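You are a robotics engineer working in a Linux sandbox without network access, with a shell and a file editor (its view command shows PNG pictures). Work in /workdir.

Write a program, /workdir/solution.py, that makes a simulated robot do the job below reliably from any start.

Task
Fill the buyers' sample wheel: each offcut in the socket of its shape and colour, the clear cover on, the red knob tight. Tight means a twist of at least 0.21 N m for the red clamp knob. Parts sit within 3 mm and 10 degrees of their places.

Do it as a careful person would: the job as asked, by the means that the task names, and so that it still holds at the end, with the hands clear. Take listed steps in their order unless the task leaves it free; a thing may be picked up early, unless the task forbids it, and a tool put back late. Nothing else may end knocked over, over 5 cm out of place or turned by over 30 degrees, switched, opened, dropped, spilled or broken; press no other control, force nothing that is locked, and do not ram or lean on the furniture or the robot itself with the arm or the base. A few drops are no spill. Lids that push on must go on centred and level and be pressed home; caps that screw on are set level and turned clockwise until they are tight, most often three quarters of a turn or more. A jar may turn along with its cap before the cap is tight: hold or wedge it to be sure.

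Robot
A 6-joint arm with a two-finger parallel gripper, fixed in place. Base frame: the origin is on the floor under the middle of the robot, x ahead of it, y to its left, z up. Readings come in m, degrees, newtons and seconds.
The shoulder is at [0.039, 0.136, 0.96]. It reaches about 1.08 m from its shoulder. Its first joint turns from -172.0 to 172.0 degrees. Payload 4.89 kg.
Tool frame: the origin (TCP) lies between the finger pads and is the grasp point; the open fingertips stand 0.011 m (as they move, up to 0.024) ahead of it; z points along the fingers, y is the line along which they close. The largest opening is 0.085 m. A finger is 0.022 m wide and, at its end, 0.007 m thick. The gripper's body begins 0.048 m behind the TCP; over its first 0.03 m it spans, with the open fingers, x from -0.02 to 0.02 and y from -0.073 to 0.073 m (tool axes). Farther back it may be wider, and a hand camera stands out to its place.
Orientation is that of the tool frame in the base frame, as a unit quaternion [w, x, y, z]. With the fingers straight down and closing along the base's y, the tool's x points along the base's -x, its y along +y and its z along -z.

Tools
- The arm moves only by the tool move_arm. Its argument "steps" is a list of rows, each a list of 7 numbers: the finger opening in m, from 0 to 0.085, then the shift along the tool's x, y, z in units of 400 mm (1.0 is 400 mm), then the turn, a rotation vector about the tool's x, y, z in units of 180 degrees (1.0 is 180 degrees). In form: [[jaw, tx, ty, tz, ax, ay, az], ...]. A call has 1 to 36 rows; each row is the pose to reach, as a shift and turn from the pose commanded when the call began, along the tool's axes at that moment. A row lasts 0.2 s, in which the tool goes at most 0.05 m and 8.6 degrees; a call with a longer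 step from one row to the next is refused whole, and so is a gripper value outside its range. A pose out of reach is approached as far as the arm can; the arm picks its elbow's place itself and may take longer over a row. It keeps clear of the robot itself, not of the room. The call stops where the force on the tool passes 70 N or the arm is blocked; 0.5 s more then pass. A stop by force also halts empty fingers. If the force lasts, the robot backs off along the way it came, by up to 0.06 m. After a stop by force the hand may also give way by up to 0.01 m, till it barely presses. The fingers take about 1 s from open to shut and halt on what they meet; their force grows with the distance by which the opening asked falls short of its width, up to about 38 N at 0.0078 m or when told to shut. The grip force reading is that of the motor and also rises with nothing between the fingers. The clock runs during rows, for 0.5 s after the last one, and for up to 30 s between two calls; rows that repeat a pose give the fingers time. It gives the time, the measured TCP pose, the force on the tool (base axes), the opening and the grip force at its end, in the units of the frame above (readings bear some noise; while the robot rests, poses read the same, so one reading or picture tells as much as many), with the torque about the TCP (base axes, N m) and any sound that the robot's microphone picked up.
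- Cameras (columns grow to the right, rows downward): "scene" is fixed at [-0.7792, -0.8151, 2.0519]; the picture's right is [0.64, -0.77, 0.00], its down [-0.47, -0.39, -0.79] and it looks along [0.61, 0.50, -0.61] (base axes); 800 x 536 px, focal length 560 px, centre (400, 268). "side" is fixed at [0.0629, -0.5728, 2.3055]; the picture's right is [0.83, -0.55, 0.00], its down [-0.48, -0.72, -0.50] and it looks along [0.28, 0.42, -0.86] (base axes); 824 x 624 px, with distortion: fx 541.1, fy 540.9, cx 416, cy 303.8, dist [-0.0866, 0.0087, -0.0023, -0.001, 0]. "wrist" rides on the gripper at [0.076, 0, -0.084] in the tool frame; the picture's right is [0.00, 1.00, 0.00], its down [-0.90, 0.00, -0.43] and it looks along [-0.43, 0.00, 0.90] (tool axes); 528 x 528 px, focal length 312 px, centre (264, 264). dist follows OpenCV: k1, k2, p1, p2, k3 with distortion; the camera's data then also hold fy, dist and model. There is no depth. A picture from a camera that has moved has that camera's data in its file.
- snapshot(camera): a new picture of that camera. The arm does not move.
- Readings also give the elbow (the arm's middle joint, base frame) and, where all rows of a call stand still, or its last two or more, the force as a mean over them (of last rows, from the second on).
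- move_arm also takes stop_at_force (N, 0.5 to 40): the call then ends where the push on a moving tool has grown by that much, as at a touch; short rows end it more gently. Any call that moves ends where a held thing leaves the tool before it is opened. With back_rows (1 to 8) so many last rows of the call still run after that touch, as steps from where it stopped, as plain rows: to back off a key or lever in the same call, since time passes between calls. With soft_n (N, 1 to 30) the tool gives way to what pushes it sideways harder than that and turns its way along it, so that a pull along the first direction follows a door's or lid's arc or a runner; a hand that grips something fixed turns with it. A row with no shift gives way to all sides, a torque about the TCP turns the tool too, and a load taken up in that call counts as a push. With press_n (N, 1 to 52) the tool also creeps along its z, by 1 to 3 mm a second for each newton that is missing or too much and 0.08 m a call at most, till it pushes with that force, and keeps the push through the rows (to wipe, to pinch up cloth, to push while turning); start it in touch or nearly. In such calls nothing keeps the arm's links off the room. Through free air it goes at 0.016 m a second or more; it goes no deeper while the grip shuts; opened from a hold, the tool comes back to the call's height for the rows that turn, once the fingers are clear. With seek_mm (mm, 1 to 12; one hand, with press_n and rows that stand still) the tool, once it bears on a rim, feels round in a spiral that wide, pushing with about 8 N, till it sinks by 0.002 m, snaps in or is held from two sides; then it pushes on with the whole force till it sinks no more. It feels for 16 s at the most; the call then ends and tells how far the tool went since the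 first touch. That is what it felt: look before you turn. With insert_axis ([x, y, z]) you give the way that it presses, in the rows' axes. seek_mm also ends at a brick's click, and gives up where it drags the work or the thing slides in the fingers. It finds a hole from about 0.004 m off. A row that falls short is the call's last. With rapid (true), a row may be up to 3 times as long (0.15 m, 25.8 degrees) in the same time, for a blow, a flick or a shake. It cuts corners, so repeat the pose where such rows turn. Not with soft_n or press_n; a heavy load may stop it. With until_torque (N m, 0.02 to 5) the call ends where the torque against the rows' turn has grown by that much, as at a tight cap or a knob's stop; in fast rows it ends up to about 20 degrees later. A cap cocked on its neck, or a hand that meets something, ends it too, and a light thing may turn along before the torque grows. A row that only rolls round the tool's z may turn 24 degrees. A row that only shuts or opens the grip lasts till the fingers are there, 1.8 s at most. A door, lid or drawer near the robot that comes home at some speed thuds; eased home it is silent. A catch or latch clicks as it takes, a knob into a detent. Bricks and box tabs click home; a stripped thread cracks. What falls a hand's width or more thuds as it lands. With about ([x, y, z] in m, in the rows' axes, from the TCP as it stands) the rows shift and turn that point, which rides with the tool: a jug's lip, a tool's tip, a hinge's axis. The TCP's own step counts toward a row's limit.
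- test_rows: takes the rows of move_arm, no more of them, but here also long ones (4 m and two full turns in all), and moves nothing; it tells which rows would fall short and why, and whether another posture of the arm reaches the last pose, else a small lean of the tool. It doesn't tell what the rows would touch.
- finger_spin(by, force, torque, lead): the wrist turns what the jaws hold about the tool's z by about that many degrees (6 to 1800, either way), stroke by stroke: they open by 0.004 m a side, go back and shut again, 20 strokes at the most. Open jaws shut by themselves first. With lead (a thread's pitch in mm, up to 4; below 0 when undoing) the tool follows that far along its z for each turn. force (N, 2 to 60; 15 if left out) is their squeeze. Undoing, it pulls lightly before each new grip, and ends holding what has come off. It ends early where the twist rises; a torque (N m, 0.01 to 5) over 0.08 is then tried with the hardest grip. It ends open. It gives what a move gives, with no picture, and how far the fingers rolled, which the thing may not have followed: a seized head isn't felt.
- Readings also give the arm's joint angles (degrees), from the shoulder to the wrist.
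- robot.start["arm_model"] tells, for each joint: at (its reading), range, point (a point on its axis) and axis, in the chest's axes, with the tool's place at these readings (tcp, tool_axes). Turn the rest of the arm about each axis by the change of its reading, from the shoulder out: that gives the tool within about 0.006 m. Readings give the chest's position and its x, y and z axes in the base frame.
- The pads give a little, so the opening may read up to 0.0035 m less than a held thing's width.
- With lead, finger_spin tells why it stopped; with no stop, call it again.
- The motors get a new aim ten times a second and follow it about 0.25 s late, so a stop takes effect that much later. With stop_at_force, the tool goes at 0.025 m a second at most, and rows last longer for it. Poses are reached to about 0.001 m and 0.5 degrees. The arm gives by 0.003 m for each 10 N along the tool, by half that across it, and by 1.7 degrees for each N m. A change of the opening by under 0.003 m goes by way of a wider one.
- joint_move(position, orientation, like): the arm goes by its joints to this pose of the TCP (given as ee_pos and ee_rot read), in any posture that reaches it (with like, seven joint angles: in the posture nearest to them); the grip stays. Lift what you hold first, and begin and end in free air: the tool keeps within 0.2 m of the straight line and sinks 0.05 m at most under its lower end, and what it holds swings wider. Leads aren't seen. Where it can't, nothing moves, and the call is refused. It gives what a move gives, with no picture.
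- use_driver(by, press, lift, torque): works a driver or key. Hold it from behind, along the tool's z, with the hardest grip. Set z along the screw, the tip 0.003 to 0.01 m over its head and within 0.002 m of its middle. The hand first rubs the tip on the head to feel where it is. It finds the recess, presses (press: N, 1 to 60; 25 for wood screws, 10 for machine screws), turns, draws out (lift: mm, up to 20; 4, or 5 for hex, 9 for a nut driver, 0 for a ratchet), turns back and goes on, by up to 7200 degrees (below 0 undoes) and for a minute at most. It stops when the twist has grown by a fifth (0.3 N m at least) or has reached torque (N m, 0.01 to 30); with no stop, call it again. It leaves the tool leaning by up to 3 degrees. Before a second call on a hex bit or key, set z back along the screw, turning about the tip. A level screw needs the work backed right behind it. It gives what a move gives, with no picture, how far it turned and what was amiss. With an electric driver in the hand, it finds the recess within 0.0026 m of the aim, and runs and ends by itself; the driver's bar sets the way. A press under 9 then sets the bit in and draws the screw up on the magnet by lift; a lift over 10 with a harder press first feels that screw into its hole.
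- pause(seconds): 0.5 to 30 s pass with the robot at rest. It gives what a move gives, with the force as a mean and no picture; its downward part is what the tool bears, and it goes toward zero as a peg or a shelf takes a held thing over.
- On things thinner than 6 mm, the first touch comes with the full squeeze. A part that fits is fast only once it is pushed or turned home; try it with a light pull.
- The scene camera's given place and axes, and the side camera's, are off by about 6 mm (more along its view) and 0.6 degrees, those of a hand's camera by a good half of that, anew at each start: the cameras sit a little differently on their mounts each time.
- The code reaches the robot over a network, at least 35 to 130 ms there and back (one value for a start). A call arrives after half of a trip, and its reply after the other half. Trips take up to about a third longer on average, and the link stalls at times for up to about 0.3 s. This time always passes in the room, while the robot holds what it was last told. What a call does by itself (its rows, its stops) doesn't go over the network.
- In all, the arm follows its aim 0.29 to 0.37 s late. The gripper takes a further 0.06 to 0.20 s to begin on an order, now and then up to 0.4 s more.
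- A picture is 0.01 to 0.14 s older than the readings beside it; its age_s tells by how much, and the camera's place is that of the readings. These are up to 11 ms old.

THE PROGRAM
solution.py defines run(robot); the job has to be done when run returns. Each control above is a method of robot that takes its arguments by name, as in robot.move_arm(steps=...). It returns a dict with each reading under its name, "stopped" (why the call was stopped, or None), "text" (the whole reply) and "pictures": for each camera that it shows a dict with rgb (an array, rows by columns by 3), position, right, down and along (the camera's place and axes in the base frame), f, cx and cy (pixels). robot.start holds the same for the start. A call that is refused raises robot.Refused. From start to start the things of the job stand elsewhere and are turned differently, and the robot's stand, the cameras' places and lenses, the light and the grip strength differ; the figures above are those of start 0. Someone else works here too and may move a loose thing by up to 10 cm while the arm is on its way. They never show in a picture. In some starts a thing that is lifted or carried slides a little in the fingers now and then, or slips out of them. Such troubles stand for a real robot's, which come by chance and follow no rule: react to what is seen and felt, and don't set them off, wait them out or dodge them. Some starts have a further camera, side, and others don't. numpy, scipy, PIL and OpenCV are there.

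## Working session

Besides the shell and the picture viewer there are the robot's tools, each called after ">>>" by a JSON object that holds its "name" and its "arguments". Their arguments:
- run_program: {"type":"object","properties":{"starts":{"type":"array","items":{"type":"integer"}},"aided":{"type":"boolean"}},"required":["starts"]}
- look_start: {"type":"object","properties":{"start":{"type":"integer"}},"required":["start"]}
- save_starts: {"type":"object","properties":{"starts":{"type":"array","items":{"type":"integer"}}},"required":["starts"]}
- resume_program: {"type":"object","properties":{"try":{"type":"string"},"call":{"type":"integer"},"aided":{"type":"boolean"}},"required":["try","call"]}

Start 0 reads:
time: 0.0
ee_pos: [0.3977, 0.1868, 1.0179]
ee_rot: [0.0, 0.0, 1.0, 0.0]
ft_force: [0.0, 0.2, -1.0]
ft_torque: [-0.01, -0.01, -0.03]
grip_width: 0.0852
finger_force: 0.0
joint angles: [8.6, -15.6, 0.0, 121.8, 106.2, 90.0, 8.6]
elbow: [-0.0548, -0.01, 1.3702]
chest position: [0.0, -0.0, 0.9599]
chest axes: [[1.0, 0.0, 0.0], [0.0, 1.0, 0.0], [0.0, 0.0, 1.0]]
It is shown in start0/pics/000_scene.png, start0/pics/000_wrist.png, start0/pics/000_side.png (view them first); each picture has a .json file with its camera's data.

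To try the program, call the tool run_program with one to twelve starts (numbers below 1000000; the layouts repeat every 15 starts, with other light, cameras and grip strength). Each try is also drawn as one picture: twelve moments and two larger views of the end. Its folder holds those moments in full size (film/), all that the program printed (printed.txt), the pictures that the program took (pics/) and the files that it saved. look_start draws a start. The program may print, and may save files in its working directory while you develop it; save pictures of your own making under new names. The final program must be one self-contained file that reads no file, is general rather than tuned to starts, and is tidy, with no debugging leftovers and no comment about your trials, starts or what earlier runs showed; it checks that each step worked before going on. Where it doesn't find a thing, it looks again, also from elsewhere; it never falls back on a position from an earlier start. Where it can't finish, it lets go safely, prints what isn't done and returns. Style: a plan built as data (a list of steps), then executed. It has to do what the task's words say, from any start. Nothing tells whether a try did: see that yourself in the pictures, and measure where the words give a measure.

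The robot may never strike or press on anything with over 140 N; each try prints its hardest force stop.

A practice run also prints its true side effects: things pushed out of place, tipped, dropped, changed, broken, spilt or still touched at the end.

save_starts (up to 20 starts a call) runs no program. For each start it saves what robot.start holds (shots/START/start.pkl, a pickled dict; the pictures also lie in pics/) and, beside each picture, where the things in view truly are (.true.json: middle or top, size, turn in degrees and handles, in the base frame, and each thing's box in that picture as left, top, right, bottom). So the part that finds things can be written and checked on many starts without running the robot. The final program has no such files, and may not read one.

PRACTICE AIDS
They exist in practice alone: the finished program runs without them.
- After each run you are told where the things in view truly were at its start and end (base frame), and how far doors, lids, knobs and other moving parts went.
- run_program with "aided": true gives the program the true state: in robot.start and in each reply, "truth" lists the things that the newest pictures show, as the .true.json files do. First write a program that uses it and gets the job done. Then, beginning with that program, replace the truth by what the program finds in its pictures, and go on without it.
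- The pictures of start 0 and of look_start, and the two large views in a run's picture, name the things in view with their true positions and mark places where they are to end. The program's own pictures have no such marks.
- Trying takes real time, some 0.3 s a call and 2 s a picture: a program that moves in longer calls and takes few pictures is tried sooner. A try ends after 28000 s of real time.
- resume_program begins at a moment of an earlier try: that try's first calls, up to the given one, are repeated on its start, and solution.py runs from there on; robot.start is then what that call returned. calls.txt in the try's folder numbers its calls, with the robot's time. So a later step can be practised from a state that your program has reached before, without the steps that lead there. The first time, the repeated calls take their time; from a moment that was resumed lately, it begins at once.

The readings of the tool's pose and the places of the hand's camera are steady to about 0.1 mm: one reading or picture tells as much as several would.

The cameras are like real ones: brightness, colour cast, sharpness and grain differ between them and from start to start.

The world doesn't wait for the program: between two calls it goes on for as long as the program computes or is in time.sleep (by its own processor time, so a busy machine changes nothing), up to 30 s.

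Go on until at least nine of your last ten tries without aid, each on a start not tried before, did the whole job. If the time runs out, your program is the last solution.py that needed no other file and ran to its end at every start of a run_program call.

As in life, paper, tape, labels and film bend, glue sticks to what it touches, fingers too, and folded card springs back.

```bash
cd /workdir; ls -laR . | head -50; for f in start0/pics/*.json; do echo $f; cat $f; echo; done; nproc; free -g; python3 -V
```

```text
.:
total 16
drwxr-xr-x  4 agent agent 4096 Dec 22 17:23 .
drwxr-xr-x 22 root  root  4096 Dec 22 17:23 ..
drwxr-xr-x  2 agent agent 4096 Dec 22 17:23 pics
drwxr-xr-x  3 agent agent 4096 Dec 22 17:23 start0

./pics:
total 8
drwxr-xr-x 2 agent agent 4096 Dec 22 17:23 .
drwxr-xr-x 4 agent agent 4096 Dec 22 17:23 ..

./start0:
total 12
drwxr-xr-x 3 agent agent 4096 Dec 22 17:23 .
drwxr-xr-x 4 agent agent 4096 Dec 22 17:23 ..
drwxr-xr-x 2 agent agent 4096 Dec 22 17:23 pics

./start0/pics:
total 1676
drwxr-xr-x 2 agent agent   4096 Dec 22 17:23 .
drwxr-xr-x 3 agent agent   4096 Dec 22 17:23 ..
-rw-r--r-- 1 agent agent    200 Jan  1  1970 000_scene.json
-rw-r--r-- 1 agent agent 620092 Jan  1  1970 000_scene.png
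-rw-r--r-- 1 agent agent    277 Jan  1  1970 000_side.json
-rw-r--r-- 1 agent agent 722337 Jan  1  1970 000_side.png
-rw-r--r-- 1 agent agent    189 Jan  1  1970 000_wrist.json
-rw-r--r-- 1 agent agent 345009 Jan  1  1970 000_wrist.png
start0/pics/000_scene.json
{"position": [-0.7792, -0.8151, 2.0519], "right": [0.6354, -0.7721, 0.0], "down": [-0.4703, -0.3871, -0.7931], "along": [0.6124, 0.5039, -0.6091], "f": 560.0, "cx": 400.0, "cy": 268.0, "age_s": 0.037}
start0/pics/000_side.json
{"position": [0.0629, -0.5728, 2.3055], "right": [0.8339, -0.5519, 0.0], "down": [-0.477, -0.7208, -0.5029], "along": [0.2776, 0.4194, -0.8643], "f": 541.1, "cx": 416.0, "cy": 303.8, "fy": 540.9, "dist": [-0.0866, 0.0087, -0.0023, -0.001, 0], "model": "radial", "age_s": 0.047}
start0/pics/000_wrist.json
{"position": [0.3226, 0.1866, 1.1009], "right": [0.0003, 1.0, 0.0001], "down": [0.9028, -0.0004, 0.43], "along": [0.43, -0.0, -0.9028], "f": 311.7, "cx": 264.0, "cy": 264.0, "age_s": 0.028}
2
               total        used        free      shared  buff/cache   available
Mem:               3           0           3           0           0           3
Swap:              0           0           0
Python 3.13.15
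```

View /workdir/start0/pics/000_scene.png

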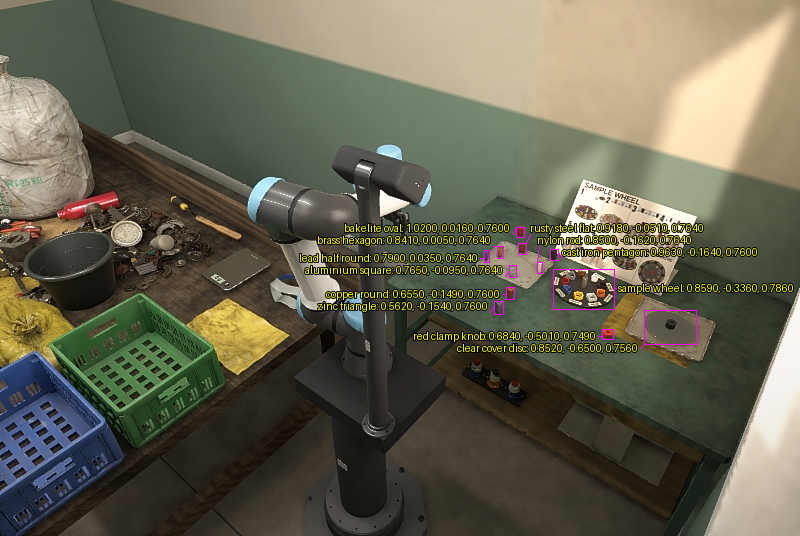

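View /workdir/start0/pics/000_wrist.png

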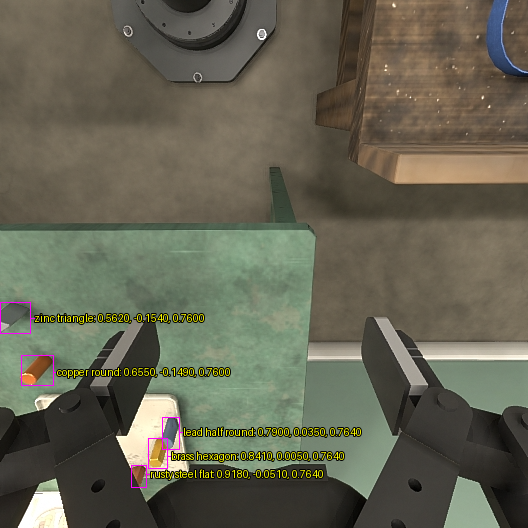

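View /workdir/start0/pics/000_side.png

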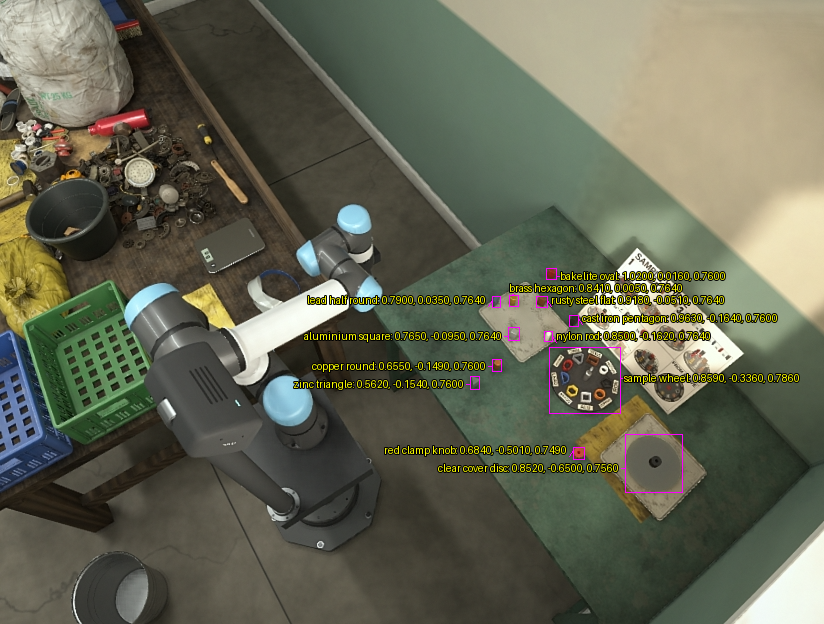

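>>> {"name": "save_starts", "arguments": {"starts": [0,1,2,3,4,5,6,7,8,9,10,11,12,13,14]}}

```text
shots/0: start.pkl, pics/000_scene.true.json, pics/000_wrist.true.json, pics/000_side.true.json
shots/1: start.pkl, pics/000_scene.true.json, pics/000_wrist.true.json, pics/000_side.true.json
shots/2: start.pkl, pics/000_scene.true.json, pics/000_wrist.true.json, pics/000_side.true.json
shots/3: start.pkl, pics/000_scene.true.json, pics/000_wrist.true.json, pics/000_side.true.json
shots/4: start.pkl, pics/000_scene.true.json, pics/000_wrist.true.json, pics/000_side.true.json
shots/5: start.pkl, pics/000_scene.true.json, pics/000_wrist.true.json, pics/000_side.true.json
shots/6: start.pkl, pics/000_scene.true.json, pics/000_wrist.true.json, pics/000_side.true.json
shots/7: start.pkl, pics/000_scene.true.json, pics/000_wrist.true.json, pics/000_side.true.json
shots/8: start.pkl, pics/000_scene.true.json, pics/000_wrist.true.json, pics/000_side.true.json
shots/9: start.pkl, pics/000_scene.true.json, pics/000_wrist.true.json, pics/000_side.true.json
shots/10: start.pkl, pics/000_scene.true.json, pics/000_wrist.true.json, pics/000_side.true.json
shots/11: start.pkl, pics/000_scene.true.json, pics/000_wrist.true.json, pics/000_side.true.json
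shots/12: start.pkl, pics/000_scene.true.json, pics/000_wrist.true.json, pics/000_side.true.json
shots/13: start.pkl, pics/000_scene.true.json, pics/000_wrist.true.json, pics/000_side.true.json
shots/14: start.pkl, pics/000_scene.true.json, pics/000_wrist.true.json, pics/000_side.true.json
```

```bash
cd /workdir; ls -R shots/0; cat shots/0/pics/000_side.true.json; echo; python3 -c "
import pickle
d=pickle.load(open('shots/0/start.pkl','rb'))
for k,v in d.items():
    if k=='pictures':
        for c,p in v.items(): print(c,{a:(b if a!='rgb' else b.shape) for a,b in p.items()})
    else: print(k,repr(v))
"; pip list 2>/dev/null
```

```text
shots/0:
pics
start.pkl

shots/0/pics:
000_scene.json
000_scene.png
000_scene.true.json
000_side.json
000_side.png
000_side.true.json
000_wrist.json
000_wrist.png
000_wrist.true.json
{"time_s": 0.0, "things": [{"name": "sample wheel", "centre": [0.859, -0.336, 0.786], "size": [0.216, 0.211, 0.092], "yaw": -82.0, "tilt": 0, "foot_top_z": [0.74, 0.832], "box": [549, 347, 620, 413]}, {"name": "brass hexagon", "centre": [0.841, 0.005, 0.764], "size": [0.025, 0.022, 0.04], "yaw": -147.0, "tilt": 0, "foot_top_z": [0.744, 0.784], "box": [509, 295, 518, 306]}, {"name": "aluminium square", "centre": [0.765, -0.095, 0.764], "size": [0.02, 0.02, 0.04], "yaw": -158.0, "tilt": 0, "foot_top_z": [0.744, 0.784], "box": [508, 327, 519, 340]}, {"name": "copper round", "centre": [0.655, -0.149, 0.76], "size": [0.022, 0.022, 0.04], "yaw": -42.0, "tilt": 0, "foot_top_z": [0.74, 0.78], "box": [492, 359, 501, 371]}, {"name": "cast iron pentagon", "centre": [0.963, -0.164, 0.76], "size": [0.025, 0.024, 0.04], "yaw": -77.0, "tilt": 0, "foot_top_z": [0.74, 0.78], "box": [569, 315, 578, 326]}, {"name": "nylon rod", "centre": [0.85, -0.162, 0.764], "size": [0.016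, 0.016, 0.04], "yaw": 146.0, "tilt": 0, "foot_top_z": [0.744, 0.784], "box": [544, 331, 552, 341]}, {"name": "rusty steel flat", "centre": [0.918, -0.051, 0.764], "size": [0.026, 0.014, 0.04], "yaw": -65.0, "tilt": 0, "foot_top_z": [0.744, 0.784], "box": [536, 296, 547, 307]}, {"name": "zinc triangle", "centre": [0.562, -0.154, 0.76], "size": [0.026, 0.023, 0.04], "yaw": 1.0, "tilt": 0, "foot_top_z": [0.74, 0.78], "box": [470, 376, 479, 389]}, {"name": "bakelite oval", "centre": [1.02, 0.016, 0.76], "size": [0.028, 0.017, 0.04], "yaw": 114.0, "tilt": 0, "foot_top_z": [0.74, 0.78], "box": [546, 268, 556, 279]}, {"name": "lead half round", "centre": [0.79, 0.035, 0.764], "size": [0.028, 0.014, 0.04], "yaw": 15.0, "tilt": 0, "foot_top_z": [0.744, 0.784], "box": [492, 296, 500, 307]}, {"name": "clear cover disc", "centre": [0.852, -0.65, 0.756], "size": [0.164, 0.164, 0.024], "yaw": -20.0, "tilt": 0, "foot_top_z": [0.744, 0.768], "box": [625, 434, 682, 492]}, {"name": "red clamp knob", "centre": [0.684, -0.501, 0.749], "size": [0.032, 0.032, 0.018], "yaw": -59.0, "tilt": 0, "foot_top_z": [0.74, 0.758], "box": [573, 447, 584, 459]}]}
stopped None
text 'time: 0.0\nee_pos: [0.3977, 0.1868, 1.0179]\nee_rot: [0.0, 0.0, 1.0, 0.0]\nft_force: [0.0, 0.2, -1.0]\nft_torque: [-0.01, -0.01, -0.03]\ngrip_width: 0.0852\nfinger_force: 0.0\njoint angles: [8.6, -15.6, 0.0, 121.8, 106.2, 90.0, 8.6]\nelbow: [-0.0548, -0.01, 1.3702]\nchest position: [0.0, -0.0, 0.9599]\nchest axes: [[1.0, 0.0, 0.0], [0.0, 1.0, 0.0], [0.0, 0.0, 1.0]]'
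time 0.0
ee_pos [0.3977, 0.1868, 1.0179]
ee_rot [0.0, 0.0, 1.0, 0.0]
ft_force [0.0, 0.2, -1.0]
ft_torque [-0.01, -0.01, -0.03]
grip_width 0.0852
finger_force 0.0
joint angles [8.6, -15.6, 0.0, 121.8, 106.2, 90.0, 8.6]
elbow [-0.0548, -0.01, 1.3702]
chest position [0.0, -0.0, 0.9599]
chest axes [[1.0, 0.0, 0.0], [0.0, 1.0, 0.0], [0.0, 0.0, 1.0]]
scene {'position': array([-0.7792, -0.8151,  2.0519]), 'right': array([ 0.6354, -0.7721,  0.    ]), 'down': array([-0.4703, -0.3871, -0.7931]), 'along': array([ 0.6124,  0.5039, -0.6091]), 'f': 560.0, 'cx': 400.0, 'cy': 268.0, 'age_s': 0.037, 'rgb': (536, 800, 3)}
wrist {'position': array([0.3226, 0.1866, 1.1009]), 'right': array([3.e-04, 1.e+00, 1.e-04]), 'down': array([ 9.028e-01, -4.000e-04,  4.300e-01]), 'along': array([ 0.43  , -0.    , -0.9028]), 'f': 311.7, 'cx': 264.0, 'cy': 264.0, 'age_s': 0.028, 'rgb': (528, 528, 3)}
side {'position': array([ 0.0629, -0.5728,  2.3055]), 'right': array([ 0.8339, -0.5519,  0.    ]), 'down': array([-0.477 , -0.7208, -0.5029]), 'along': array([ 0.2776,  0.4194, -0.8643]), 'f': 541.1, 'cx': 416.0, 'cy': 303.8, 'fy': 540.9, 'dist': array([-0.0866,  0.0087, -0.0023, -0.001 ,  0.    ]), 'model': 'radial', 'age_s': 0.047, 'rgb': (624, 824, 3)}
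arm_model {'at': [8.63, -15.63, 0.0, 121.83, 106.19, 90.0, 8.63], 'range': [[-170.0, 170.0], [-95.0, 112.0], [0.0, 0.0], [2.0, 164.0], [-66.0, 273.0], [-170.0, 170.0], [-175.0, 175.0]], 'point': [[0.06, 0.0, 0.0], [0.0393, 0.1364, 0.0], [0.0393, 0.1364, 0.0], [-0.0542, -0.0103, 0.4093], [0.3179, 0.0462, 0.2999], [0.2989, 0.1718, 0.2999], [0.3977, 0.1868, 0.1999]], 'axis': [[0.0, 0.0, 1.0], [-0.1501, 0.9887, 0.0], [0.0, 0.0, 0.0], [-0.1501, 0.9887, 0.0], [0.1501, -0.9887, 0.0], [-0.9887, -0.1501, 0.0001], [-0.0001, 0.0, -1.0]], 'slides': [False, False, False, False, False, False, False], 'tcp': [0.3977, 0.1868, 0.0579], 'tool_axes': [[-1.0, 0.0, 0.0001], [0.0, 1.0, 0.0], [-0.0001, 0.0, -1.0]]}
```

```bash
cd /workdir; python3 -c "
import pickle,json,glob
for s in range(15):
    d=pickle.load(open(f'shots/{s}/start.pkl','rb'))
    print('==',s,d['ee_pos'],d['ee_rot'],d['joint angles'],d['chest position'],d['chest axes'][0],{c:(p['rgb'].shape,p['f'],list(map(float,p['position'])), 'dist' in p) for c,p in d['pictures'].items()})
    T={}
    for f in glob.glob(f'shots/{s}/pics/*.true.json'):
        for t in json.load(open(f))['things']: T[t['name']]=t
    for n,t in T.items(): print('   ',n,t['centre'],t['size'],t['yaw'],t['tilt'],t['foot_top_z'])
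"; python3 -c "
import cv2,scipy,numpy,PIL;print(cv2.__version__,scipy.__version__,numpy.__version__,PIL.__version__)
import matplotlib"; which gcc g++ cc
```

```text
== 0 [0.3977, 0.1868, 1.0179] [0.0, 0.0, 1.0, 0.0] [8.6, -15.6, 0.0, 121.8, 106.2, 90.0, 8.6] [0.0, -0.0, 0.9599] [1.0, 0.0, 0.0] {'scene': ((536, 800, 3), 560.0, [-0.7792, -0.8151, 2.0519], False), 'wrist': ((528, 528, 3), 311.7, [0.3226, 0.1866, 1.1009], False), 'side': ((624, 824, 3), 541.1, [0.0629, -0.5728, 2.3055], True)}
    sample wheel [0.859, -0.336, 0.786] [0.216, 0.211, 0.092] -82.0 0 [0.74, 0.832]
    brass hexagon [0.841, 0.005, 0.764] [0.025, 0.022, 0.04] -147.0 0 [0.744, 0.784]
    aluminium square [0.765, -0.095, 0.764] [0.02, 0.02, 0.04] -158.0 0 [0.744, 0.784]
    copper round [0.655, -0.149, 0.76] [0.022, 0.022, 0.04] -42.0 0 [0.74, 0.78]
    cast iron pentagon [0.963, -0.164, 0.76] [0.025, 0.024, 0.04] -77.0 0 [0.74, 0.78]
    nylon rod [0.85, -0.162, 0.764] [0.016, 0.016, 0.04] 146.0 0 [0.744, 0.784]
    rusty steel flat [0.918, -0.051, 0.764] [0.026, 0.014, 0.04] -65.0 0 [0.744, 0.784]
    zinc triangle [0.562, -0.154, 0.76] [0.026, 0.023, 0.04] 1.0 0 [0.74, 0.78]
    bakelite oval [1.02, 0.016, 0.76] [0.028, 0.017, 0.04] 114.0 0 [0.74, 0.78]
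    lead half round [0.79, 0.035, 0.764] [0.028, 0.014, 0.04] 15.0 0 [0.744, 0.784]
    clear cover disc [0.852, -0.65, 0.756] [0.164, 0.164, 0.024] -20.0 0 [0.744, 0.768]
    red clamp knob [0.684, -0.501, 0.749] [0.032, 0.032, 0.018] -59.0 0 [0.74, 0.758]
== 1 [0.4574, -0.3422, 1.0291] [0.0, 0.0, 1.0, 0.0] [-55.5, 4.3, 0.0, 102.4, 106.7, 90.0, -55.5] [-0.0001, -0.0, 0.9598] [1.0, 0.0, 0.0] {'scene': ((536, 800, 3), 541.9, [0.3225, -0.8158, 1.9328], False), 'wrist': ((528, 528, 3), 311.7, [0.3808, -0.3418, 1.115], False), 'side': ((624, 824, 3), 412.9, [-0.2788, 1.6623, 1.9326], True)}
    sample wheel [0.9, -0.271, 0.786] [0.216, 0.211, 0.092] -94.0 0 [0.74, 0.832]
    brass hexagon [1.057, 0.043, 0.76] [0.025, 0.022, 0.04] -113.0 0 [0.74, 0.78]
    aluminium square [0.635, 0.089, 0.76] [0.02, 0.02, 0.04] 79.0 0 [0.74, 0.78]
    copper round [0.958, -0.122, 0.76] [0.022, 0.022, 0.04] 72.0 0 [0.74, 0.78]
    cast iron pentagon [0.707, -0.21, 0.76] [0.025, 0.024, 0.04] 128.0 0 [0.74, 0.78]
    nylon rod [0.739, 0.086, 0.76] [0.016, 0.016, 0.04] -151.0 0 [0.74, 0.78]
    rusty steel flat [0.812, -0.043, 0.764] [0.026, 0.014, 0.04] -16.0 0 [0.744, 0.784]
    zinc triangle [0.875, -0.016, 0.764] [0.026, 0.023, 0.04] -44.0 0 [0.744, 0.784]
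    bakelite oval [0.905, -0.119, 0.76] [0.028, 0.017, 0.04] -144.0 0 [0.74, 0.78]
    lead half round [0.69, -0.028, 0.76] [0.028, 0.014, 0.04] -75.0 0 [0.74, 0.78]
    clear cover disc [0.894, -0.499, 0.756] [0.164, 0.164, 0.024] -90.0 0 [0.744, 0.768]
    red clamp knob [0.747, -0.46, 0.749] [0.032, 0.032, 0.018] -19.0 0 [0.74, 0.758]
== 2 [0.4294, -0.2378, 1.056] [0.0, 0.0, 1.0, 0.0] [-50.5, -8.8, 0.0, 110.9, 102.1, 90.0, -50.5] [-0.0001, 0.0001, 0.9598] [1.0, 0.0, 0.0] {'scene': ((536, 800, 3), 471.3, [0.337, -0.878, 2.0299], False), 'wrist': ((528, 528, 3), 311.7, [0.3522, -0.2374, 1.1415], False), 'side': ((624, 824, 3), 420.3, [-0.3938, 1.439, 2.1045], True)}
    sample wheel [0.786, -0.268, 0.786] [0.216, 0.211, 0.092] -90.0 0 [0.74, 0.832]
    brass hexagon [0.873, 0.137, 0.76] [0.025, 0.022, 0.04] 139.0 0 [0.74, 0.78]
    aluminium square [0.944, -0.206, 0.76] [0.02, 0.02, 0.04] 164.0 0 [0.74, 0.78]
    copper round [0.968, 0.06, 0.76] [0.022, 0.022, 0.04] 138.0 0 [0.74, 0.78]
    cast iron pentagon [0.625, -0.289, 0.76] [0.025, 0.024, 0.04] -27.0 0 [0.74, 0.78]
    nylon rod [0.779, -0.087, 0.764] [0.016, 0.016, 0.04] -162.0 0 [0.744, 0.784]
    rusty steel flat [0.607, -0.209, 0.76] [0.026, 0.014, 0.04] -38.0 0 [0.74, 0.78]
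    zinc triangle [0.709, -0.015, 0.764] [0.026, 0.023, 0.04] 71.0 0 [0.744, 0.784]
    bakelite oval [0.545, -0.089, 0.76] [0.028, 0.017, 0.04] -38.0 0 [0.74, 0.78]
    lead half round [0.606, 0.061, 0.76] [0.028, 0.014, 0.04] -106.0 0 [0.74, 0.78]
    clear cover disc [0.801, -0.596, 0.756] [0.164, 0.164, 0.024] -74.0 0 [0.744, 0.768]
    red clamp knob [0.512, -0.381, 0.749] [0.032, 0.032, 0.018] 112.0 0 [0.74, 0.758]
== 3 [0.4588, -0.3174, 1.0452] [0.0, 0.0, 1.0, 0.0] [-53.8, 1.6, 0.0, 102.8, 104.4, 90.0, -53.8] [-0.0001, 0.0001, 0.96] [1.0, 0.0, 0.0] {'scene': ((536, 800, 3), 353.3, [-0.0992, 1.9351, 1.8042], False), 'wrist': ((528, 528, 3), 311.7, [0.3821, -0.3177, 1.1309], False), 'side': ((624, 824, 3), 669.5, [0.5032, 2.3289, 1.9601], True)}
    sample wheel [0.702, -0.27, 0.786] [0.216, 0.211, 0.092] -89.0 0 [0.74, 0.832]
    brass hexagon [0.674, 0.186, 0.76] [0.025, 0.022, 0.04] 3.0 0 [0.74, 0.78]
    aluminium square [0.932, 0.022, 0.76] [0.02, 0.02, 0.04] 28.0 0 [0.74, 0.78]
    copper round [0.692, -0.056, 0.764] [0.022, 0.022, 0.04] 105.0 0 [0.744, 0.784]
    cast iron pentagon [0.498, -0.1, 0.76] [0.025, 0.024, 0.04] 17.0 0 [0.74, 0.78]
    nylon rod [0.88, -0.014, 0.76] [0.016, 0.016, 0.04] -59.0 0 [0.74, 0.78]
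    rusty steel flat [0.615, -0.104, 0.76] [0.026, 0.014, 0.04] 177.0 0 [0.74, 0.78]
    zinc triangle [0.663, 0.06, 0.764] [0.026, 0.023, 0.04] 107.0 0 [0.744, 0.784]
    bakelite oval [0.497, 0.079, 0.76] [0.028, 0.017, 0.04] 172.0 0 [0.74, 0.78]
    lead half round [0.566, 0.088, 0.76] [0.028, 0.014, 0.04] 141.0 0 [0.74, 0.78]
    clear cover disc [0.744, -0.496, 0.756] [0.164, 0.164, 0.024] -92.0 0 [0.744, 0.768]
    red clamp knob [0.539, -0.647, 0.749] [0.032, 0.032, 0.018] 86.0 0 [0.74, 0.758]
== 4 [0.454, 0.3009, 1.0668] [-0.001, 0.0, 1.0, 0.0] [21.7, -0.9, 0.0, 102.1, 101.1, 89.9, 21.7] [-0.0001, 0.0001, 0.96] [1.0, -0.0002, 0.0] {'scene': ((536, 800, 3), 547.3, [0.0854, -0.491, 2.3282], False), 'wrist': ((528, 528, 3), 311.7, [0.377, 0.3012, 1.1527], False), 'side': ((624, 824, 3), 471.2, [-0.5343, -0.547, 1.9071], True)}
    sample wheel [0.787, -0.274, 0.786] [0.216, 0.211, 0.092] -91.0 0 [0.74, 0.832]
    brass hexagon [0.959, 0.149, 0.76] [0.025, 0.022, 0.04] 107.0 0 [0.74, 0.78]
    aluminium square [0.906, -0.006, 0.764] [0.02, 0.02, 0.04] 105.0 0 [0.744, 0.784]
    copper round [0.675, 0.056, 0.76] [0.022, 0.022, 0.04] -141.0 0 [0.74, 0.78]
    cast iron pentagon [0.93, -0.236, 0.76] [0.025, 0.024, 0.04] 177.0 0 [0.74, 0.78]
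    nylon rod [0.966, -0.163, 0.76] [0.016, 0.016, 0.04] -58.0 0 [0.74, 0.78]
    rusty steel flat [0.978, -0.035, 0.76] [0.026, 0.014, 0.04] -73.0 0 [0.74, 0.78]
    zinc triangle [0.977, 0.03, 0.76] [0.026, 0.023, 0.04] 162.0 0 [0.74, 0.78]
    bakelite oval [0.91, 0.142, 0.76] [0.028, 0.017, 0.04] 68.0 0 [0.74, 0.78]
    lead half round [0.602, -0.092, 0.76] [0.028, 0.014, 0.04] -82.0 0 [0.74, 0.78]
    clear cover disc [0.852, -0.602, 0.756] [0.164, 0.164, 0.024] -78.0 0 [0.744, 0.768]
    red clamp knob [0.687, -0.63, 0.749] [0.032, 0.032, 0.018] -161.0 0 [0.74, 0.758]
== 5 [0.5269, 0.1907, 1.0728] [0.0, 0.0, 1.0, 0.0] [6.8, 0.1, 0.0, 100.2, 100.3, 90.0, 6.9] [0.0001, 0.0, 0.9602] [1.0, -0.0002, 0.0] {'scene': ((536, 800, 3), 560.3, [-0.1938, -0.8131, 2.0208], False), 'wrist': ((528, 528, 3), 311.7, [0.4499, 0.1903, 1.1585], False), 'side': ((624, 824, 3), 536.1, [0.5321, 1.9108, 1.882], True)}
    sample wheel [0.668, -0.271, 0.786] [0.216, 0.211, 0.092] -5.0 0 [0.74, 0.832]
    brass hexagon [0.833, -0.223, 0.76] [0.025, 0.022, 0.04] 120.0 0 [0.74, 0.78]
    aluminium square [0.623, -0.102, 0.76] [0.02, 0.02, 0.04] 171.0 0 [0.74, 0.78]
    copper round [0.731, -0.088, 0.764] [0.022, 0.022, 0.04] 115.0 0 [0.744, 0.784]
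    cast iron pentagon [0.883, 0.142, 0.76] [0.025, 0.024, 0.04] -65.0 0 [0.74, 0.78]
    nylon rod [0.88, -0.174, 0.76] [0.016, 0.016, 0.04] -179.0 0 [0.74, 0.78]
    rusty steel flat [0.601, 0.046, 0.76] [0.026, 0.014, 0.04] 167.0 0 [0.74, 0.78]
    zinc triangle [0.782, -0.001, 0.764] [0.026, 0.023, 0.04] -128.0 0 [0.744, 0.784]
    bakelite oval [0.813, 0.05, 0.764] [0.028, 0.017, 0.04] 171.0 0 [0.744, 0.784]
    lead half round [0.839, -0.398, 0.76] [0.028, 0.014, 0.04] 17.0 0 [0.74, 0.78]
    clear cover disc [0.781, -0.536, 0.756] [0.164, 0.164, 0.024] -94.0 0 [0.744, 0.768]
    red clamp knob [0.645, -0.746, 0.749] [0.032, 0.032, 0.018] 127.0 0 [0.74, 0.758]
== 6 [0.5398, 0.2975, 1.0573] [0.001, 0.0, 1.0, 0.0] [18.1, 8.7, 0.0, 93.2, 102.0, 90.0, 18.0] [-0.0001, -0.0001, 0.9599] [1.0, 0.0, 0.0] {'scene': ((536, 800, 3), 539.4, [-0.1012, -0.6223, 2.1683], False), 'wrist': ((528, 528, 3), 311.7, [0.4628, 0.297, 1.143], False), 'side': ((624, 824, 3), 434.1, [0.8616, -0.7564, 2.0487], True)}
    sample wheel [0.729, -0.294, 0.786] [0.216, 0.211, 0.092] -89.0 0 [0.74, 0.832]
    brass hexagon [0.566, -0.371, 0.76] [0.025, 0.022, 0.04] 107.0 0 [0.74, 0.78]
    aluminium square [0.642, -0.074, 0.764] [0.02, 0.02, 0.04] 168.0 0 [0.744, 0.784]
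    copper round [0.639, -0.031, 0.764] [0.022, 0.022, 0.04] -34.0 0 [0.744, 0.784]
    cast iron pentagon [0.564, 0.058, 0.76] [0.025, 0.024, 0.04] -177.0 0 [0.74, 0.78]
    nylon rod [0.829, 0.168, 0.76] [0.016, 0.016, 0.04] -121.0 0 [0.74, 0.78]
    rusty steel flat [0.788, -0.02, 0.764] [0.026, 0.014, 0.04] -7.0 0 [0.744, 0.784]
    zinc triangle [0.69, -0.009, 0.764] [0.026, 0.023, 0.04] 50.0 0 [0.744, 0.784]
    bakelite oval [0.939, -0.042, 0.76] [0.028, 0.017, 0.04] -85.0 0 [0.74, 0.78]
    lead half round [0.791, -0.159, 0.76] [0.028, 0.014, 0.04] -15.0 0 [0.74, 0.78]
    clear cover disc [0.753, -0.586, 0.756] [0.164, 0.164, 0.024] -89.0 0 [0.744, 0.768]
    red clamp knob [0.58, -0.459, 0.749] [0.032, 0.032, 0.018] 137.0 0 [0.74, 0.758]
== 7 [0.2282, -0.3683, 1.1105] [0.0, 0.0, 1.0, 0.0] [-84.8, -14.9, 0.0, 107.6, 92.7, 90.0, -84.8] [-0.0, 0.0001, 0.9601] [1.0, 0.0, 0.0] {'scene': ((536, 800, 3), 569.2, [0.0842, -0.4454, 2.3153], False), 'wrist': ((528, 528, 3), 311.7, [0.1511, -0.3682, 1.196], False), 'side': ((624, 824, 3), 393.1, [-0.0513, 1.5684, 2.2185], True)}
    sample wheel [0.77, -0.245, 0.786] [0.216, 0.211, 0.092] -90.0 0 [0.74, 0.832]
    brass hexagon [0.962, 0.048, 0.76] [0.025, 0.022, 0.04] 105.0 0 [0.74, 0.78]
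    aluminium square [0.901, 0.176, 0.76] [0.02, 0.02, 0.04] 177.0 0 [0.74, 0.78]
    copper round [0.573, -0.153, 0.76] [0.022, 0.022, 0.04] -93.0 0 [0.74, 0.78]
    cast iron pentagon [0.616, -0.287, 0.76] [0.025, 0.024, 0.04] 11.0 0 [0.74, 0.78]
    nylon rod [0.651, 0.077, 0.76] [0.016, 0.016, 0.04] -117.0 0 [0.74, 0.78]
    rusty steel flat [0.908, -0.161, 0.76] [0.026, 0.014, 0.04] 144.0 0 [0.74, 0.78]
    zinc triangle [0.631, -0.138, 0.76] [0.026, 0.023, 0.04] 87.0 0 [0.74, 0.78]
    bakelite oval [0.702, 0.08, 0.764] [0.028, 0.017, 0.04] 138.0 0 [0.744, 0.784]
    lead half round [0.708, -0.019, 0.764] [0.028, 0.014, 0.04] -30.0 0 [0.744, 0.784]
    clear cover disc [0.791, -0.526, 0.756] [0.164, 0.164, 0.024] -167.0 0 [0.744, 0.768]
    red clamp knob [0.614, -0.363, 0.749] [0.032, 0.032, 0.018] -156.0 0 [0.74, 0.758]
== 8 [0.3575, -0.4333, 1.0722] [0.0, 0.0, 1.0, 0.0] [-70.3, 3.1, 0.0, 97.3, 100.3, 90.0, -70.3] [0.0001, 0.0, 0.96] [1.0, 0.0, 0.0] {'scene': ((536, 800, 3), 426.2, [0.3412, -0.8711, 2.2123], False), 'wrist': ((528, 528, 3), 311.7, [0.2806, -0.4332, 1.158], False), 'side': ((624, 824, 3), 670.6, [-0.8439, 2.0167, 2.2404], True)}
    sample wheel [0.845, -0.412, 0.786] [0.216, 0.211, 0.092] -99.0 0 [0.74, 0.832]
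    brass hexagon [0.771, -0.147, 0.764] [0.025, 0.022, 0.04] -169.0 0 [0.744, 0.784]
    aluminium square [0.871, 0.07, 0.76] [0.02, 0.02, 0.04] -29.0 0 [0.74, 0.78]
    copper round [0.693, -0.374, 0.76] [0.022, 0.022, 0.04] 66.0 0 [0.74, 0.78]
    cast iron pentagon [0.58, -0.058, 0.76] [0.025, 0.024, 0.04] -83.0 0 [0.74, 0.78]
    nylon rod [0.901, -0.259, 0.76] [0.016, 0.016, 0.04] 75.0 0 [0.74, 0.78]
    rusty steel flat [0.801, -0.225, 0.764] [0.026, 0.014, 0.04] -180.0 0 [0.744, 0.784]
    zinc triangle [0.645, -0.181, 0.76] [0.026, 0.023, 0.04] 103.0 0 [0.74, 0.78]
    bakelite oval [0.981, -0.069, 0.76] [0.028, 0.017, 0.04] 78.0 0 [0.74, 0.78]
    lead half round [0.771, -0.028, 0.764] [0.028, 0.014, 0.04] -88.0 0 [0.744, 0.784]
    clear cover disc [0.831, -0.647, 0.756] [0.164, 0.164, 0.024] -89.0 0 [0.744, 0.768]
    red clamp knob [0.597, -0.837, 0.749] [0.032, 0.032, 0.018] 43.0 0 [0.74, 0.758]
== 9 [0.2362, -0.4961, 1.0595] [0.0, 0.0, 1.0, 0.0] [-85.2, 3.5, 0.0, 98.7, 102.2, 90.0, -85.2] [0.0, 0.0, 0.9601] [1.0, 0.0, 0.0] {'scene': ((536, 800, 3), 555.4, [-0.0139, -0.808, 2.0766], False), 'wrist': ((528, 528, 3), 311.7, [0.1591, -0.4966, 1.145], False), 'side': ((624, 824, 3), 400.7, [-0.0409, 1.5785, 2.0763], True)}
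    sample wheel [0.788, -0.399, 0.786] [0.216, 0.211, 0.092] 7.0 0 [0.74, 0.832]
    brass hexagon [0.82, -0.1, 0.764] [0.025, 0.022, 0.04] 54.0 0 [0.744, 0.784]
    aluminium square [1.025, -0.02, 0.76] [0.02, 0.02, 0.04] -10.0 0 [0.74, 0.78]
    copper round [0.782, -0.157, 0.764] [0.022, 0.022, 0.04] 170.0 0 [0.744, 0.784]
    cast iron pentagon [0.626, -0.114, 0.76] [0.025, 0.024, 0.04] -155.0 0 [0.74, 0.78]
    nylon rod [0.717, -0.017, 0.764] [0.016, 0.016, 0.04] -62.0 0 [0.744, 0.784]
    rusty steel flat [0.621, 0.035, 0.76] [0.026, 0.014, 0.04] 151.0 0 [0.74, 0.78]
    zinc triangle [0.915, -0.242, 0.76] [0.026, 0.023, 0.04] 120.0 0 [0.74, 0.78]
    bakelite oval [0.972, -0.104, 0.76] [0.028, 0.017, 0.04] -109.0 0 [0.74, 0.78]
    lead half round [0.553, -0.315, 0.76] [0.028, 0.014, 0.04] 123.0 0 [0.74, 0.78]
    clear cover disc [0.806, -0.66, 0.756] [0.164, 0.164, 0.024] -92.0 0 [0.744, 0.768]
    red clamp knob [0.612, -0.637, 0.749] [0.032, 0.032, 0.018] 131.0 0 [0.74, 0.758]
== 10 [0.4152, 0.235, 1.0391] [0.0, 0.0, 1.0, 0.0] [15.2, -10.2, 0.0, 114.6, 104.3, 90.0, 15.2] [-0.0002, 0.0001, 0.96] [1.0, 0.0, 0.0] {'scene': ((536, 800, 3), 561.3, [-0.1318, -0.801, 2.0103], False), 'wrist': ((528, 528, 3), 311.7, [0.339, 0.235, 1.1247], False), 'side': ((624, 824, 3), 578.1, [-0.7712, -0.6926, 2.2259], True)}
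    sample wheel [0.73, -0.294, 0.786] [0.216, 0.211, 0.092] 103.0 0 [0.74, 0.832]
    brass hexagon [0.541, -0.24, 0.76] [0.025, 0.022, 0.04] 138.0 0 [0.74, 0.78]
    aluminium square [0.715, -0.062, 0.764] [0.02, 0.02, 0.04] 98.0 0 [0.744, 0.784]
    copper round [0.484, -0.003, 0.76] [0.022, 0.022, 0.04] 95.0 0 [0.74, 0.78]
    cast iron pentagon [0.921, -0.043, 0.76] [0.025, 0.024, 0.04] -59.0 0 [0.74, 0.78]
    nylon rod [0.95, 0.017, 0.76] [0.016, 0.016, 0.04] -155.0 0 [0.74, 0.78]
    rusty steel flat [0.745, 0.176, 0.76] [0.026, 0.014, 0.04] 0.0 0 [0.74, 0.78]
    zinc triangle [0.555, -0.122, 0.76] [0.026, 0.023, 0.04] 71.0 0 [0.74, 0.78]
    bakelite oval [0.56, 0.105, 0.76] [0.028, 0.017, 0.04] -87.0 0 [0.74, 0.78]
    lead half round [0.668, 0.076, 0.764] [0.028, 0.014, 0.04] 123.0 0 [0.744, 0.784]
    clear cover disc [0.737, -0.539, 0.756] [0.164, 0.164, 0.024] -87.0 0 [0.744, 0.768]
    red clamp knob [0.538, -0.684, 0.749] [0.032, 0.032, 0.018] -175.0 0 [0.74, 0.758]
== 11 [0.4189, -0.2478, 1.0928] [0.0, 0.0, 1.0, 0.0] [-52.5, -10.1, 0.0, 106.5, 96.4, 90.0, -52.5] [0.0002, -0.0, 0.9602] [1.0, 0.0, 0.0] {'scene': ((536, 800, 3), 591.5, [0.1437, -0.8879, 1.9374], False), 'wrist': ((528, 528, 3), 311.7, [0.3419, -0.2481, 1.1784], False), 'side': ((624, 824, 3), 406.5, [-0.2092, 1.6373, 1.9371], True)}
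    sample wheel [0.819, -0.368, 0.786] [0.216, 0.211, 0.092] 96.0 0 [0.74, 0.832]
    brass hexagon [0.645, -0.433, 0.76] [0.025, 0.022, 0.04] 33.0 0 [0.74, 0.78]
    aluminium square [0.743, -0.209, 0.76] [0.02, 0.02, 0.04] 133.0 0 [0.74, 0.78]
    copper round [0.66, 0.01, 0.76] [0.022, 0.022, 0.04] -59.0 0 [0.74, 0.78]
    cast iron pentagon [0.903, -0.152, 0.764] [0.025, 0.024, 0.04] 133.0 0 [0.744, 0.784]
    nylon rod [1.025, -0.054, 0.76] [0.016, 0.016, 0.04] -98.0 0 [0.74, 0.78]
    rusty steel flat [0.978, 0.071, 0.76] [0.026, 0.014, 0.04] 167.0 0 [0.74, 0.78]
    zinc triangle [0.811, 0.084, 0.76] [0.026, 0.023, 0.04] -150.0 0 [0.74, 0.78]
    bakelite oval [0.851, 0.026, 0.764] [0.028, 0.017, 0.04] -18.0 0 [0.744, 0.784]
    lead half round [0.786, 0.002, 0.764] [0.028, 0.014, 0.04] -178.0 0 [0.744, 0.784]
    clear cover disc [0.844, -0.599, 0.756] [0.164, 0.164, 0.024] -90.0 0 [0.744, 0.768]
    red clamp knob [0.573, -0.533, 0.749] [0.032, 0.032, 0.018] -68.0 0 [0.74, 0.758]
== 12 [0.2461, -0.3667, 1.0135] [0.0, 0.0, 1.0, 0.0] [-82.1, -11.4, 0.0, 119.4, 108.0, 90.0, -82.1] [-0.0001, 0.0, 0.9601] [1.0, 0.0, 0.0] {'scene': ((536, 800, 3), 546.3, [-0.0068, -0.674, 2.2898], False), 'wrist': ((528, 528, 3), 311.7, [0.1691, -0.3671, 1.0992], False), 'side': ((624, 824, 3), 426.8, [-0.325, 1.0875, 2.2896], True)}
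    sample wheel [0.787, -0.452, 0.786] [0.216, 0.211, 0.092] -90.0 0 [0.74, 0.832]
    brass hexagon [0.58, -0.315, 0.76] [0.025, 0.022, 0.04] -96.0 0 [0.74, 0.78]
    aluminium square [0.931, -0.197, 0.76] [0.02, 0.02, 0.04] -24.0 0 [0.74, 0.78]
    copper round [0.847, -0.175, 0.764] [0.022, 0.022, 0.04] -87.0 0 [0.744, 0.784]
    cast iron pentagon [0.597, -0.229, 0.76] [0.025, 0.024, 0.04] -179.0 0 [0.74, 0.78]
    nylon rod [0.853, -0.232, 0.764] [0.016, 0.016, 0.04] 7.0 0 [0.744, 0.784]
    rusty steel flat [0.711, 0.021, 0.76] [0.026, 0.014, 0.04] -59.0 0 [0.74, 0.78]
    zinc triangle [0.584, -0.139, 0.76] [0.026, 0.023, 0.04] 49.0 0 [0.74, 0.78]
    bakelite oval [0.788, -0.187, 0.764] [0.028, 0.017, 0.04] 47.0 0 [0.744, 0.784]
    lead half round [0.634, -0.338, 0.76] [0.028, 0.014, 0.04] 44.0 0 [0.74, 0.78]
    clear cover disc [0.767, -0.74, 0.756] [0.164, 0.164, 0.024] 27.0 0 [0.744, 0.768]
    red clamp knob [0.899, -0.596, 0.749] [0.032, 0.032, 0.018] 8.0 0 [0.74, 0.758]
== 13 [0.2848, -0.3654, 1.0517] [0.0, 0.0, 1.0, 0.0] [-76.6, -10.2, 0.0, 112.6, 102.4, 90.0, -76.6] [0.0001, 0.0, 0.96] [1.0, -0.0002, 0.0] {'scene': ((536, 800, 3), 565.1, [0.1249, -0.8756, 1.9869], False), 'wrist': ((528, 528, 3), 311.7, [0.2075, -0.365, 1.1377], False), 'side': ((624, 824, 3), 415.6, [-0.3183, 1.6167, 1.9548], True)}
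    sample wheel [0.54, -0.337, 0.786] [0.216, 0.211, 0.092] -98.0 0 [0.74, 0.832]
    brass hexagon [0.734, -0.161, 0.764] [0.025, 0.022, 0.04] -111.0 0 [0.744, 0.784]
    aluminium square [0.472, -0.04, 0.76] [0.02, 0.02, 0.04] -120.0 0 [0.74, 0.78]
    copper round [0.561, 0.04, 0.76] [0.022, 0.022, 0.04] 39.0 0 [0.74, 0.78]
    cast iron pentagon [0.783, -0.433, 0.76] [0.025, 0.024, 0.04] -51.0 0 [0.74, 0.78]
    nylon rod [0.773, -0.149, 0.764] [0.016, 0.016, 0.04] -158.0 0 [0.744, 0.784]
    rusty steel flat [0.982, -0.077, 0.76] [0.026, 0.014, 0.04] -50.0 0 [0.74, 0.78]
    zinc triangle [0.539, -0.136, 0.76] [0.026, 0.023, 0.04] 41.0 0 [0.74, 0.78]
    bakelite oval [0.668, -0.027, 0.764] [0.028, 0.017, 0.04] -135.0 0 [0.744, 0.784]
    lead half round [0.641, 0.122, 0.76] [0.028, 0.014, 0.04] 140.0 0 [0.74, 0.78]
    clear cover disc [0.751, -0.595, 0.756] [0.164, 0.164, 0.024] -89.0 0 [0.744, 0.768]
    red clamp knob [0.6, -0.554, 0.749] [0.032, 0.032, 0.018] 154.0 0 [0.74, 0.758]
== 14 [0.3075, -0.3374, 1.0604] [0.0, 0.0, 1.0, 0.0] [-72.4, -12.1, 0.0, 112.8, 100.8, 90.0, -72.4] [0.0001, 0.0002, 0.9598] [1.0, -0.0002, 0.0] {'scene': ((536, 800, 3), 381.4, [-0.4586, 1.6683, 1.8154], False), 'wrist': ((528, 528, 3), 311.7, [0.231, -0.3371, 1.146], False), 'side': ((624, 824, 3), 677.3, [-0.8277, 2.1632, 2.2452], True)}
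    sample wheel [0.58, -0.309, 0.786] [0.216, 0.211, 0.092] -6.0 0 [0.74, 0.832]
    brass hexagon [0.633, -0.115, 0.76] [0.025, 0.022, 0.04] -138.0 0 [0.74, 0.78]
    aluminium square [1.039, -0.016, 0.76] [0.02, 0.02, 0.04] -85.0 0 [0.74, 0.78]
    copper round [0.916, -0.028, 0.76] [0.022, 0.022, 0.04] 53.0 0 [0.74, 0.78]
    cast iron pentagon [0.795, -0.375, 0.76] [0.025, 0.024, 0.04] -73.0 0 [0.74, 0.78]
    nylon rod [0.684, -0.063, 0.764] [0.016, 0.016, 0.04] -161.0 0 [0.744, 0.784]
    rusty steel flat [0.893, -0.343, 0.76] [0.026, 0.014, 0.04] -111.0 0 [0.74, 0.78]
    zinc triangle [0.69, 0.011, 0.764] [0.026, 0.023, 0.04] -65.0 0 [0.744, 0.784]
    bakelite oval [0.804, 0.152, 0.76] [0.028, 0.017, 0.04] -100.0 0 [0.74, 0.78]
    lead half round [0.823, -0.309, 0.76] [0.028, 0.014, 0.04] -176.0 0 [0.74, 0.78]
    clear cover disc [0.794, -0.549, 0.756] [0.164, 0.164, 0.024] -90.0 0 [0.744, 0.768]
    red clamp knob [0.74, -0.772, 0.749] [0.032, 0.032, 0.018] -28.0 0 [0.74, 0.758]
4.12.0 1.16.1 2.3.5 12.3.0Traceback (most recent call last):
  File "<string>", line 3, in <module>
    import matplotlib
ModuleNotFoundError: No module named 'matplotlib'
which: no gcc in (/usr/local/sbin:/usr/local/bin:/usr/sbin:/usr/bin:/sbin:/bin)
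which: no g++ in (/usr/local/sbin:/usr/local/bin:/usr/sbin:/usr/bin:/sbin:/bin)
which: no cc in (/usr/local/sbin:/usr/local/bin:/usr/sbin:/usr/bin:/sbin:/bin)
```

```bash
cd /workdir; mkdir -p v; python3 -c "
import pickle,cv2,numpy as np
for cam in ['scene','side']:
  for part in range(2):
    ims=[]
    for s in range(part*8,min(15,part*8+8)):
        d=pickle.load(open(f'shots/{s}/start.pkl','rb'))
        im=d['pictures'][cam]['rgb'][:,:,::-1].copy()
        im=cv2.resize(im,(640,440),interpolation=cv2.INTER_AREA)
        cv2.putText(im,str(s),(5,25),0,0.9,(0,255,255),2)
        ims.append(im)
    while len(ims)<9: ims.append(np.zeros_like(ims[0]))
    cv2.imwrite(f'v/{cam}{part}.png',np.vstack([np.hstack(ims[i*3:i*3+3]) for i in range(3)]))
"
```

```text
(no output)
```

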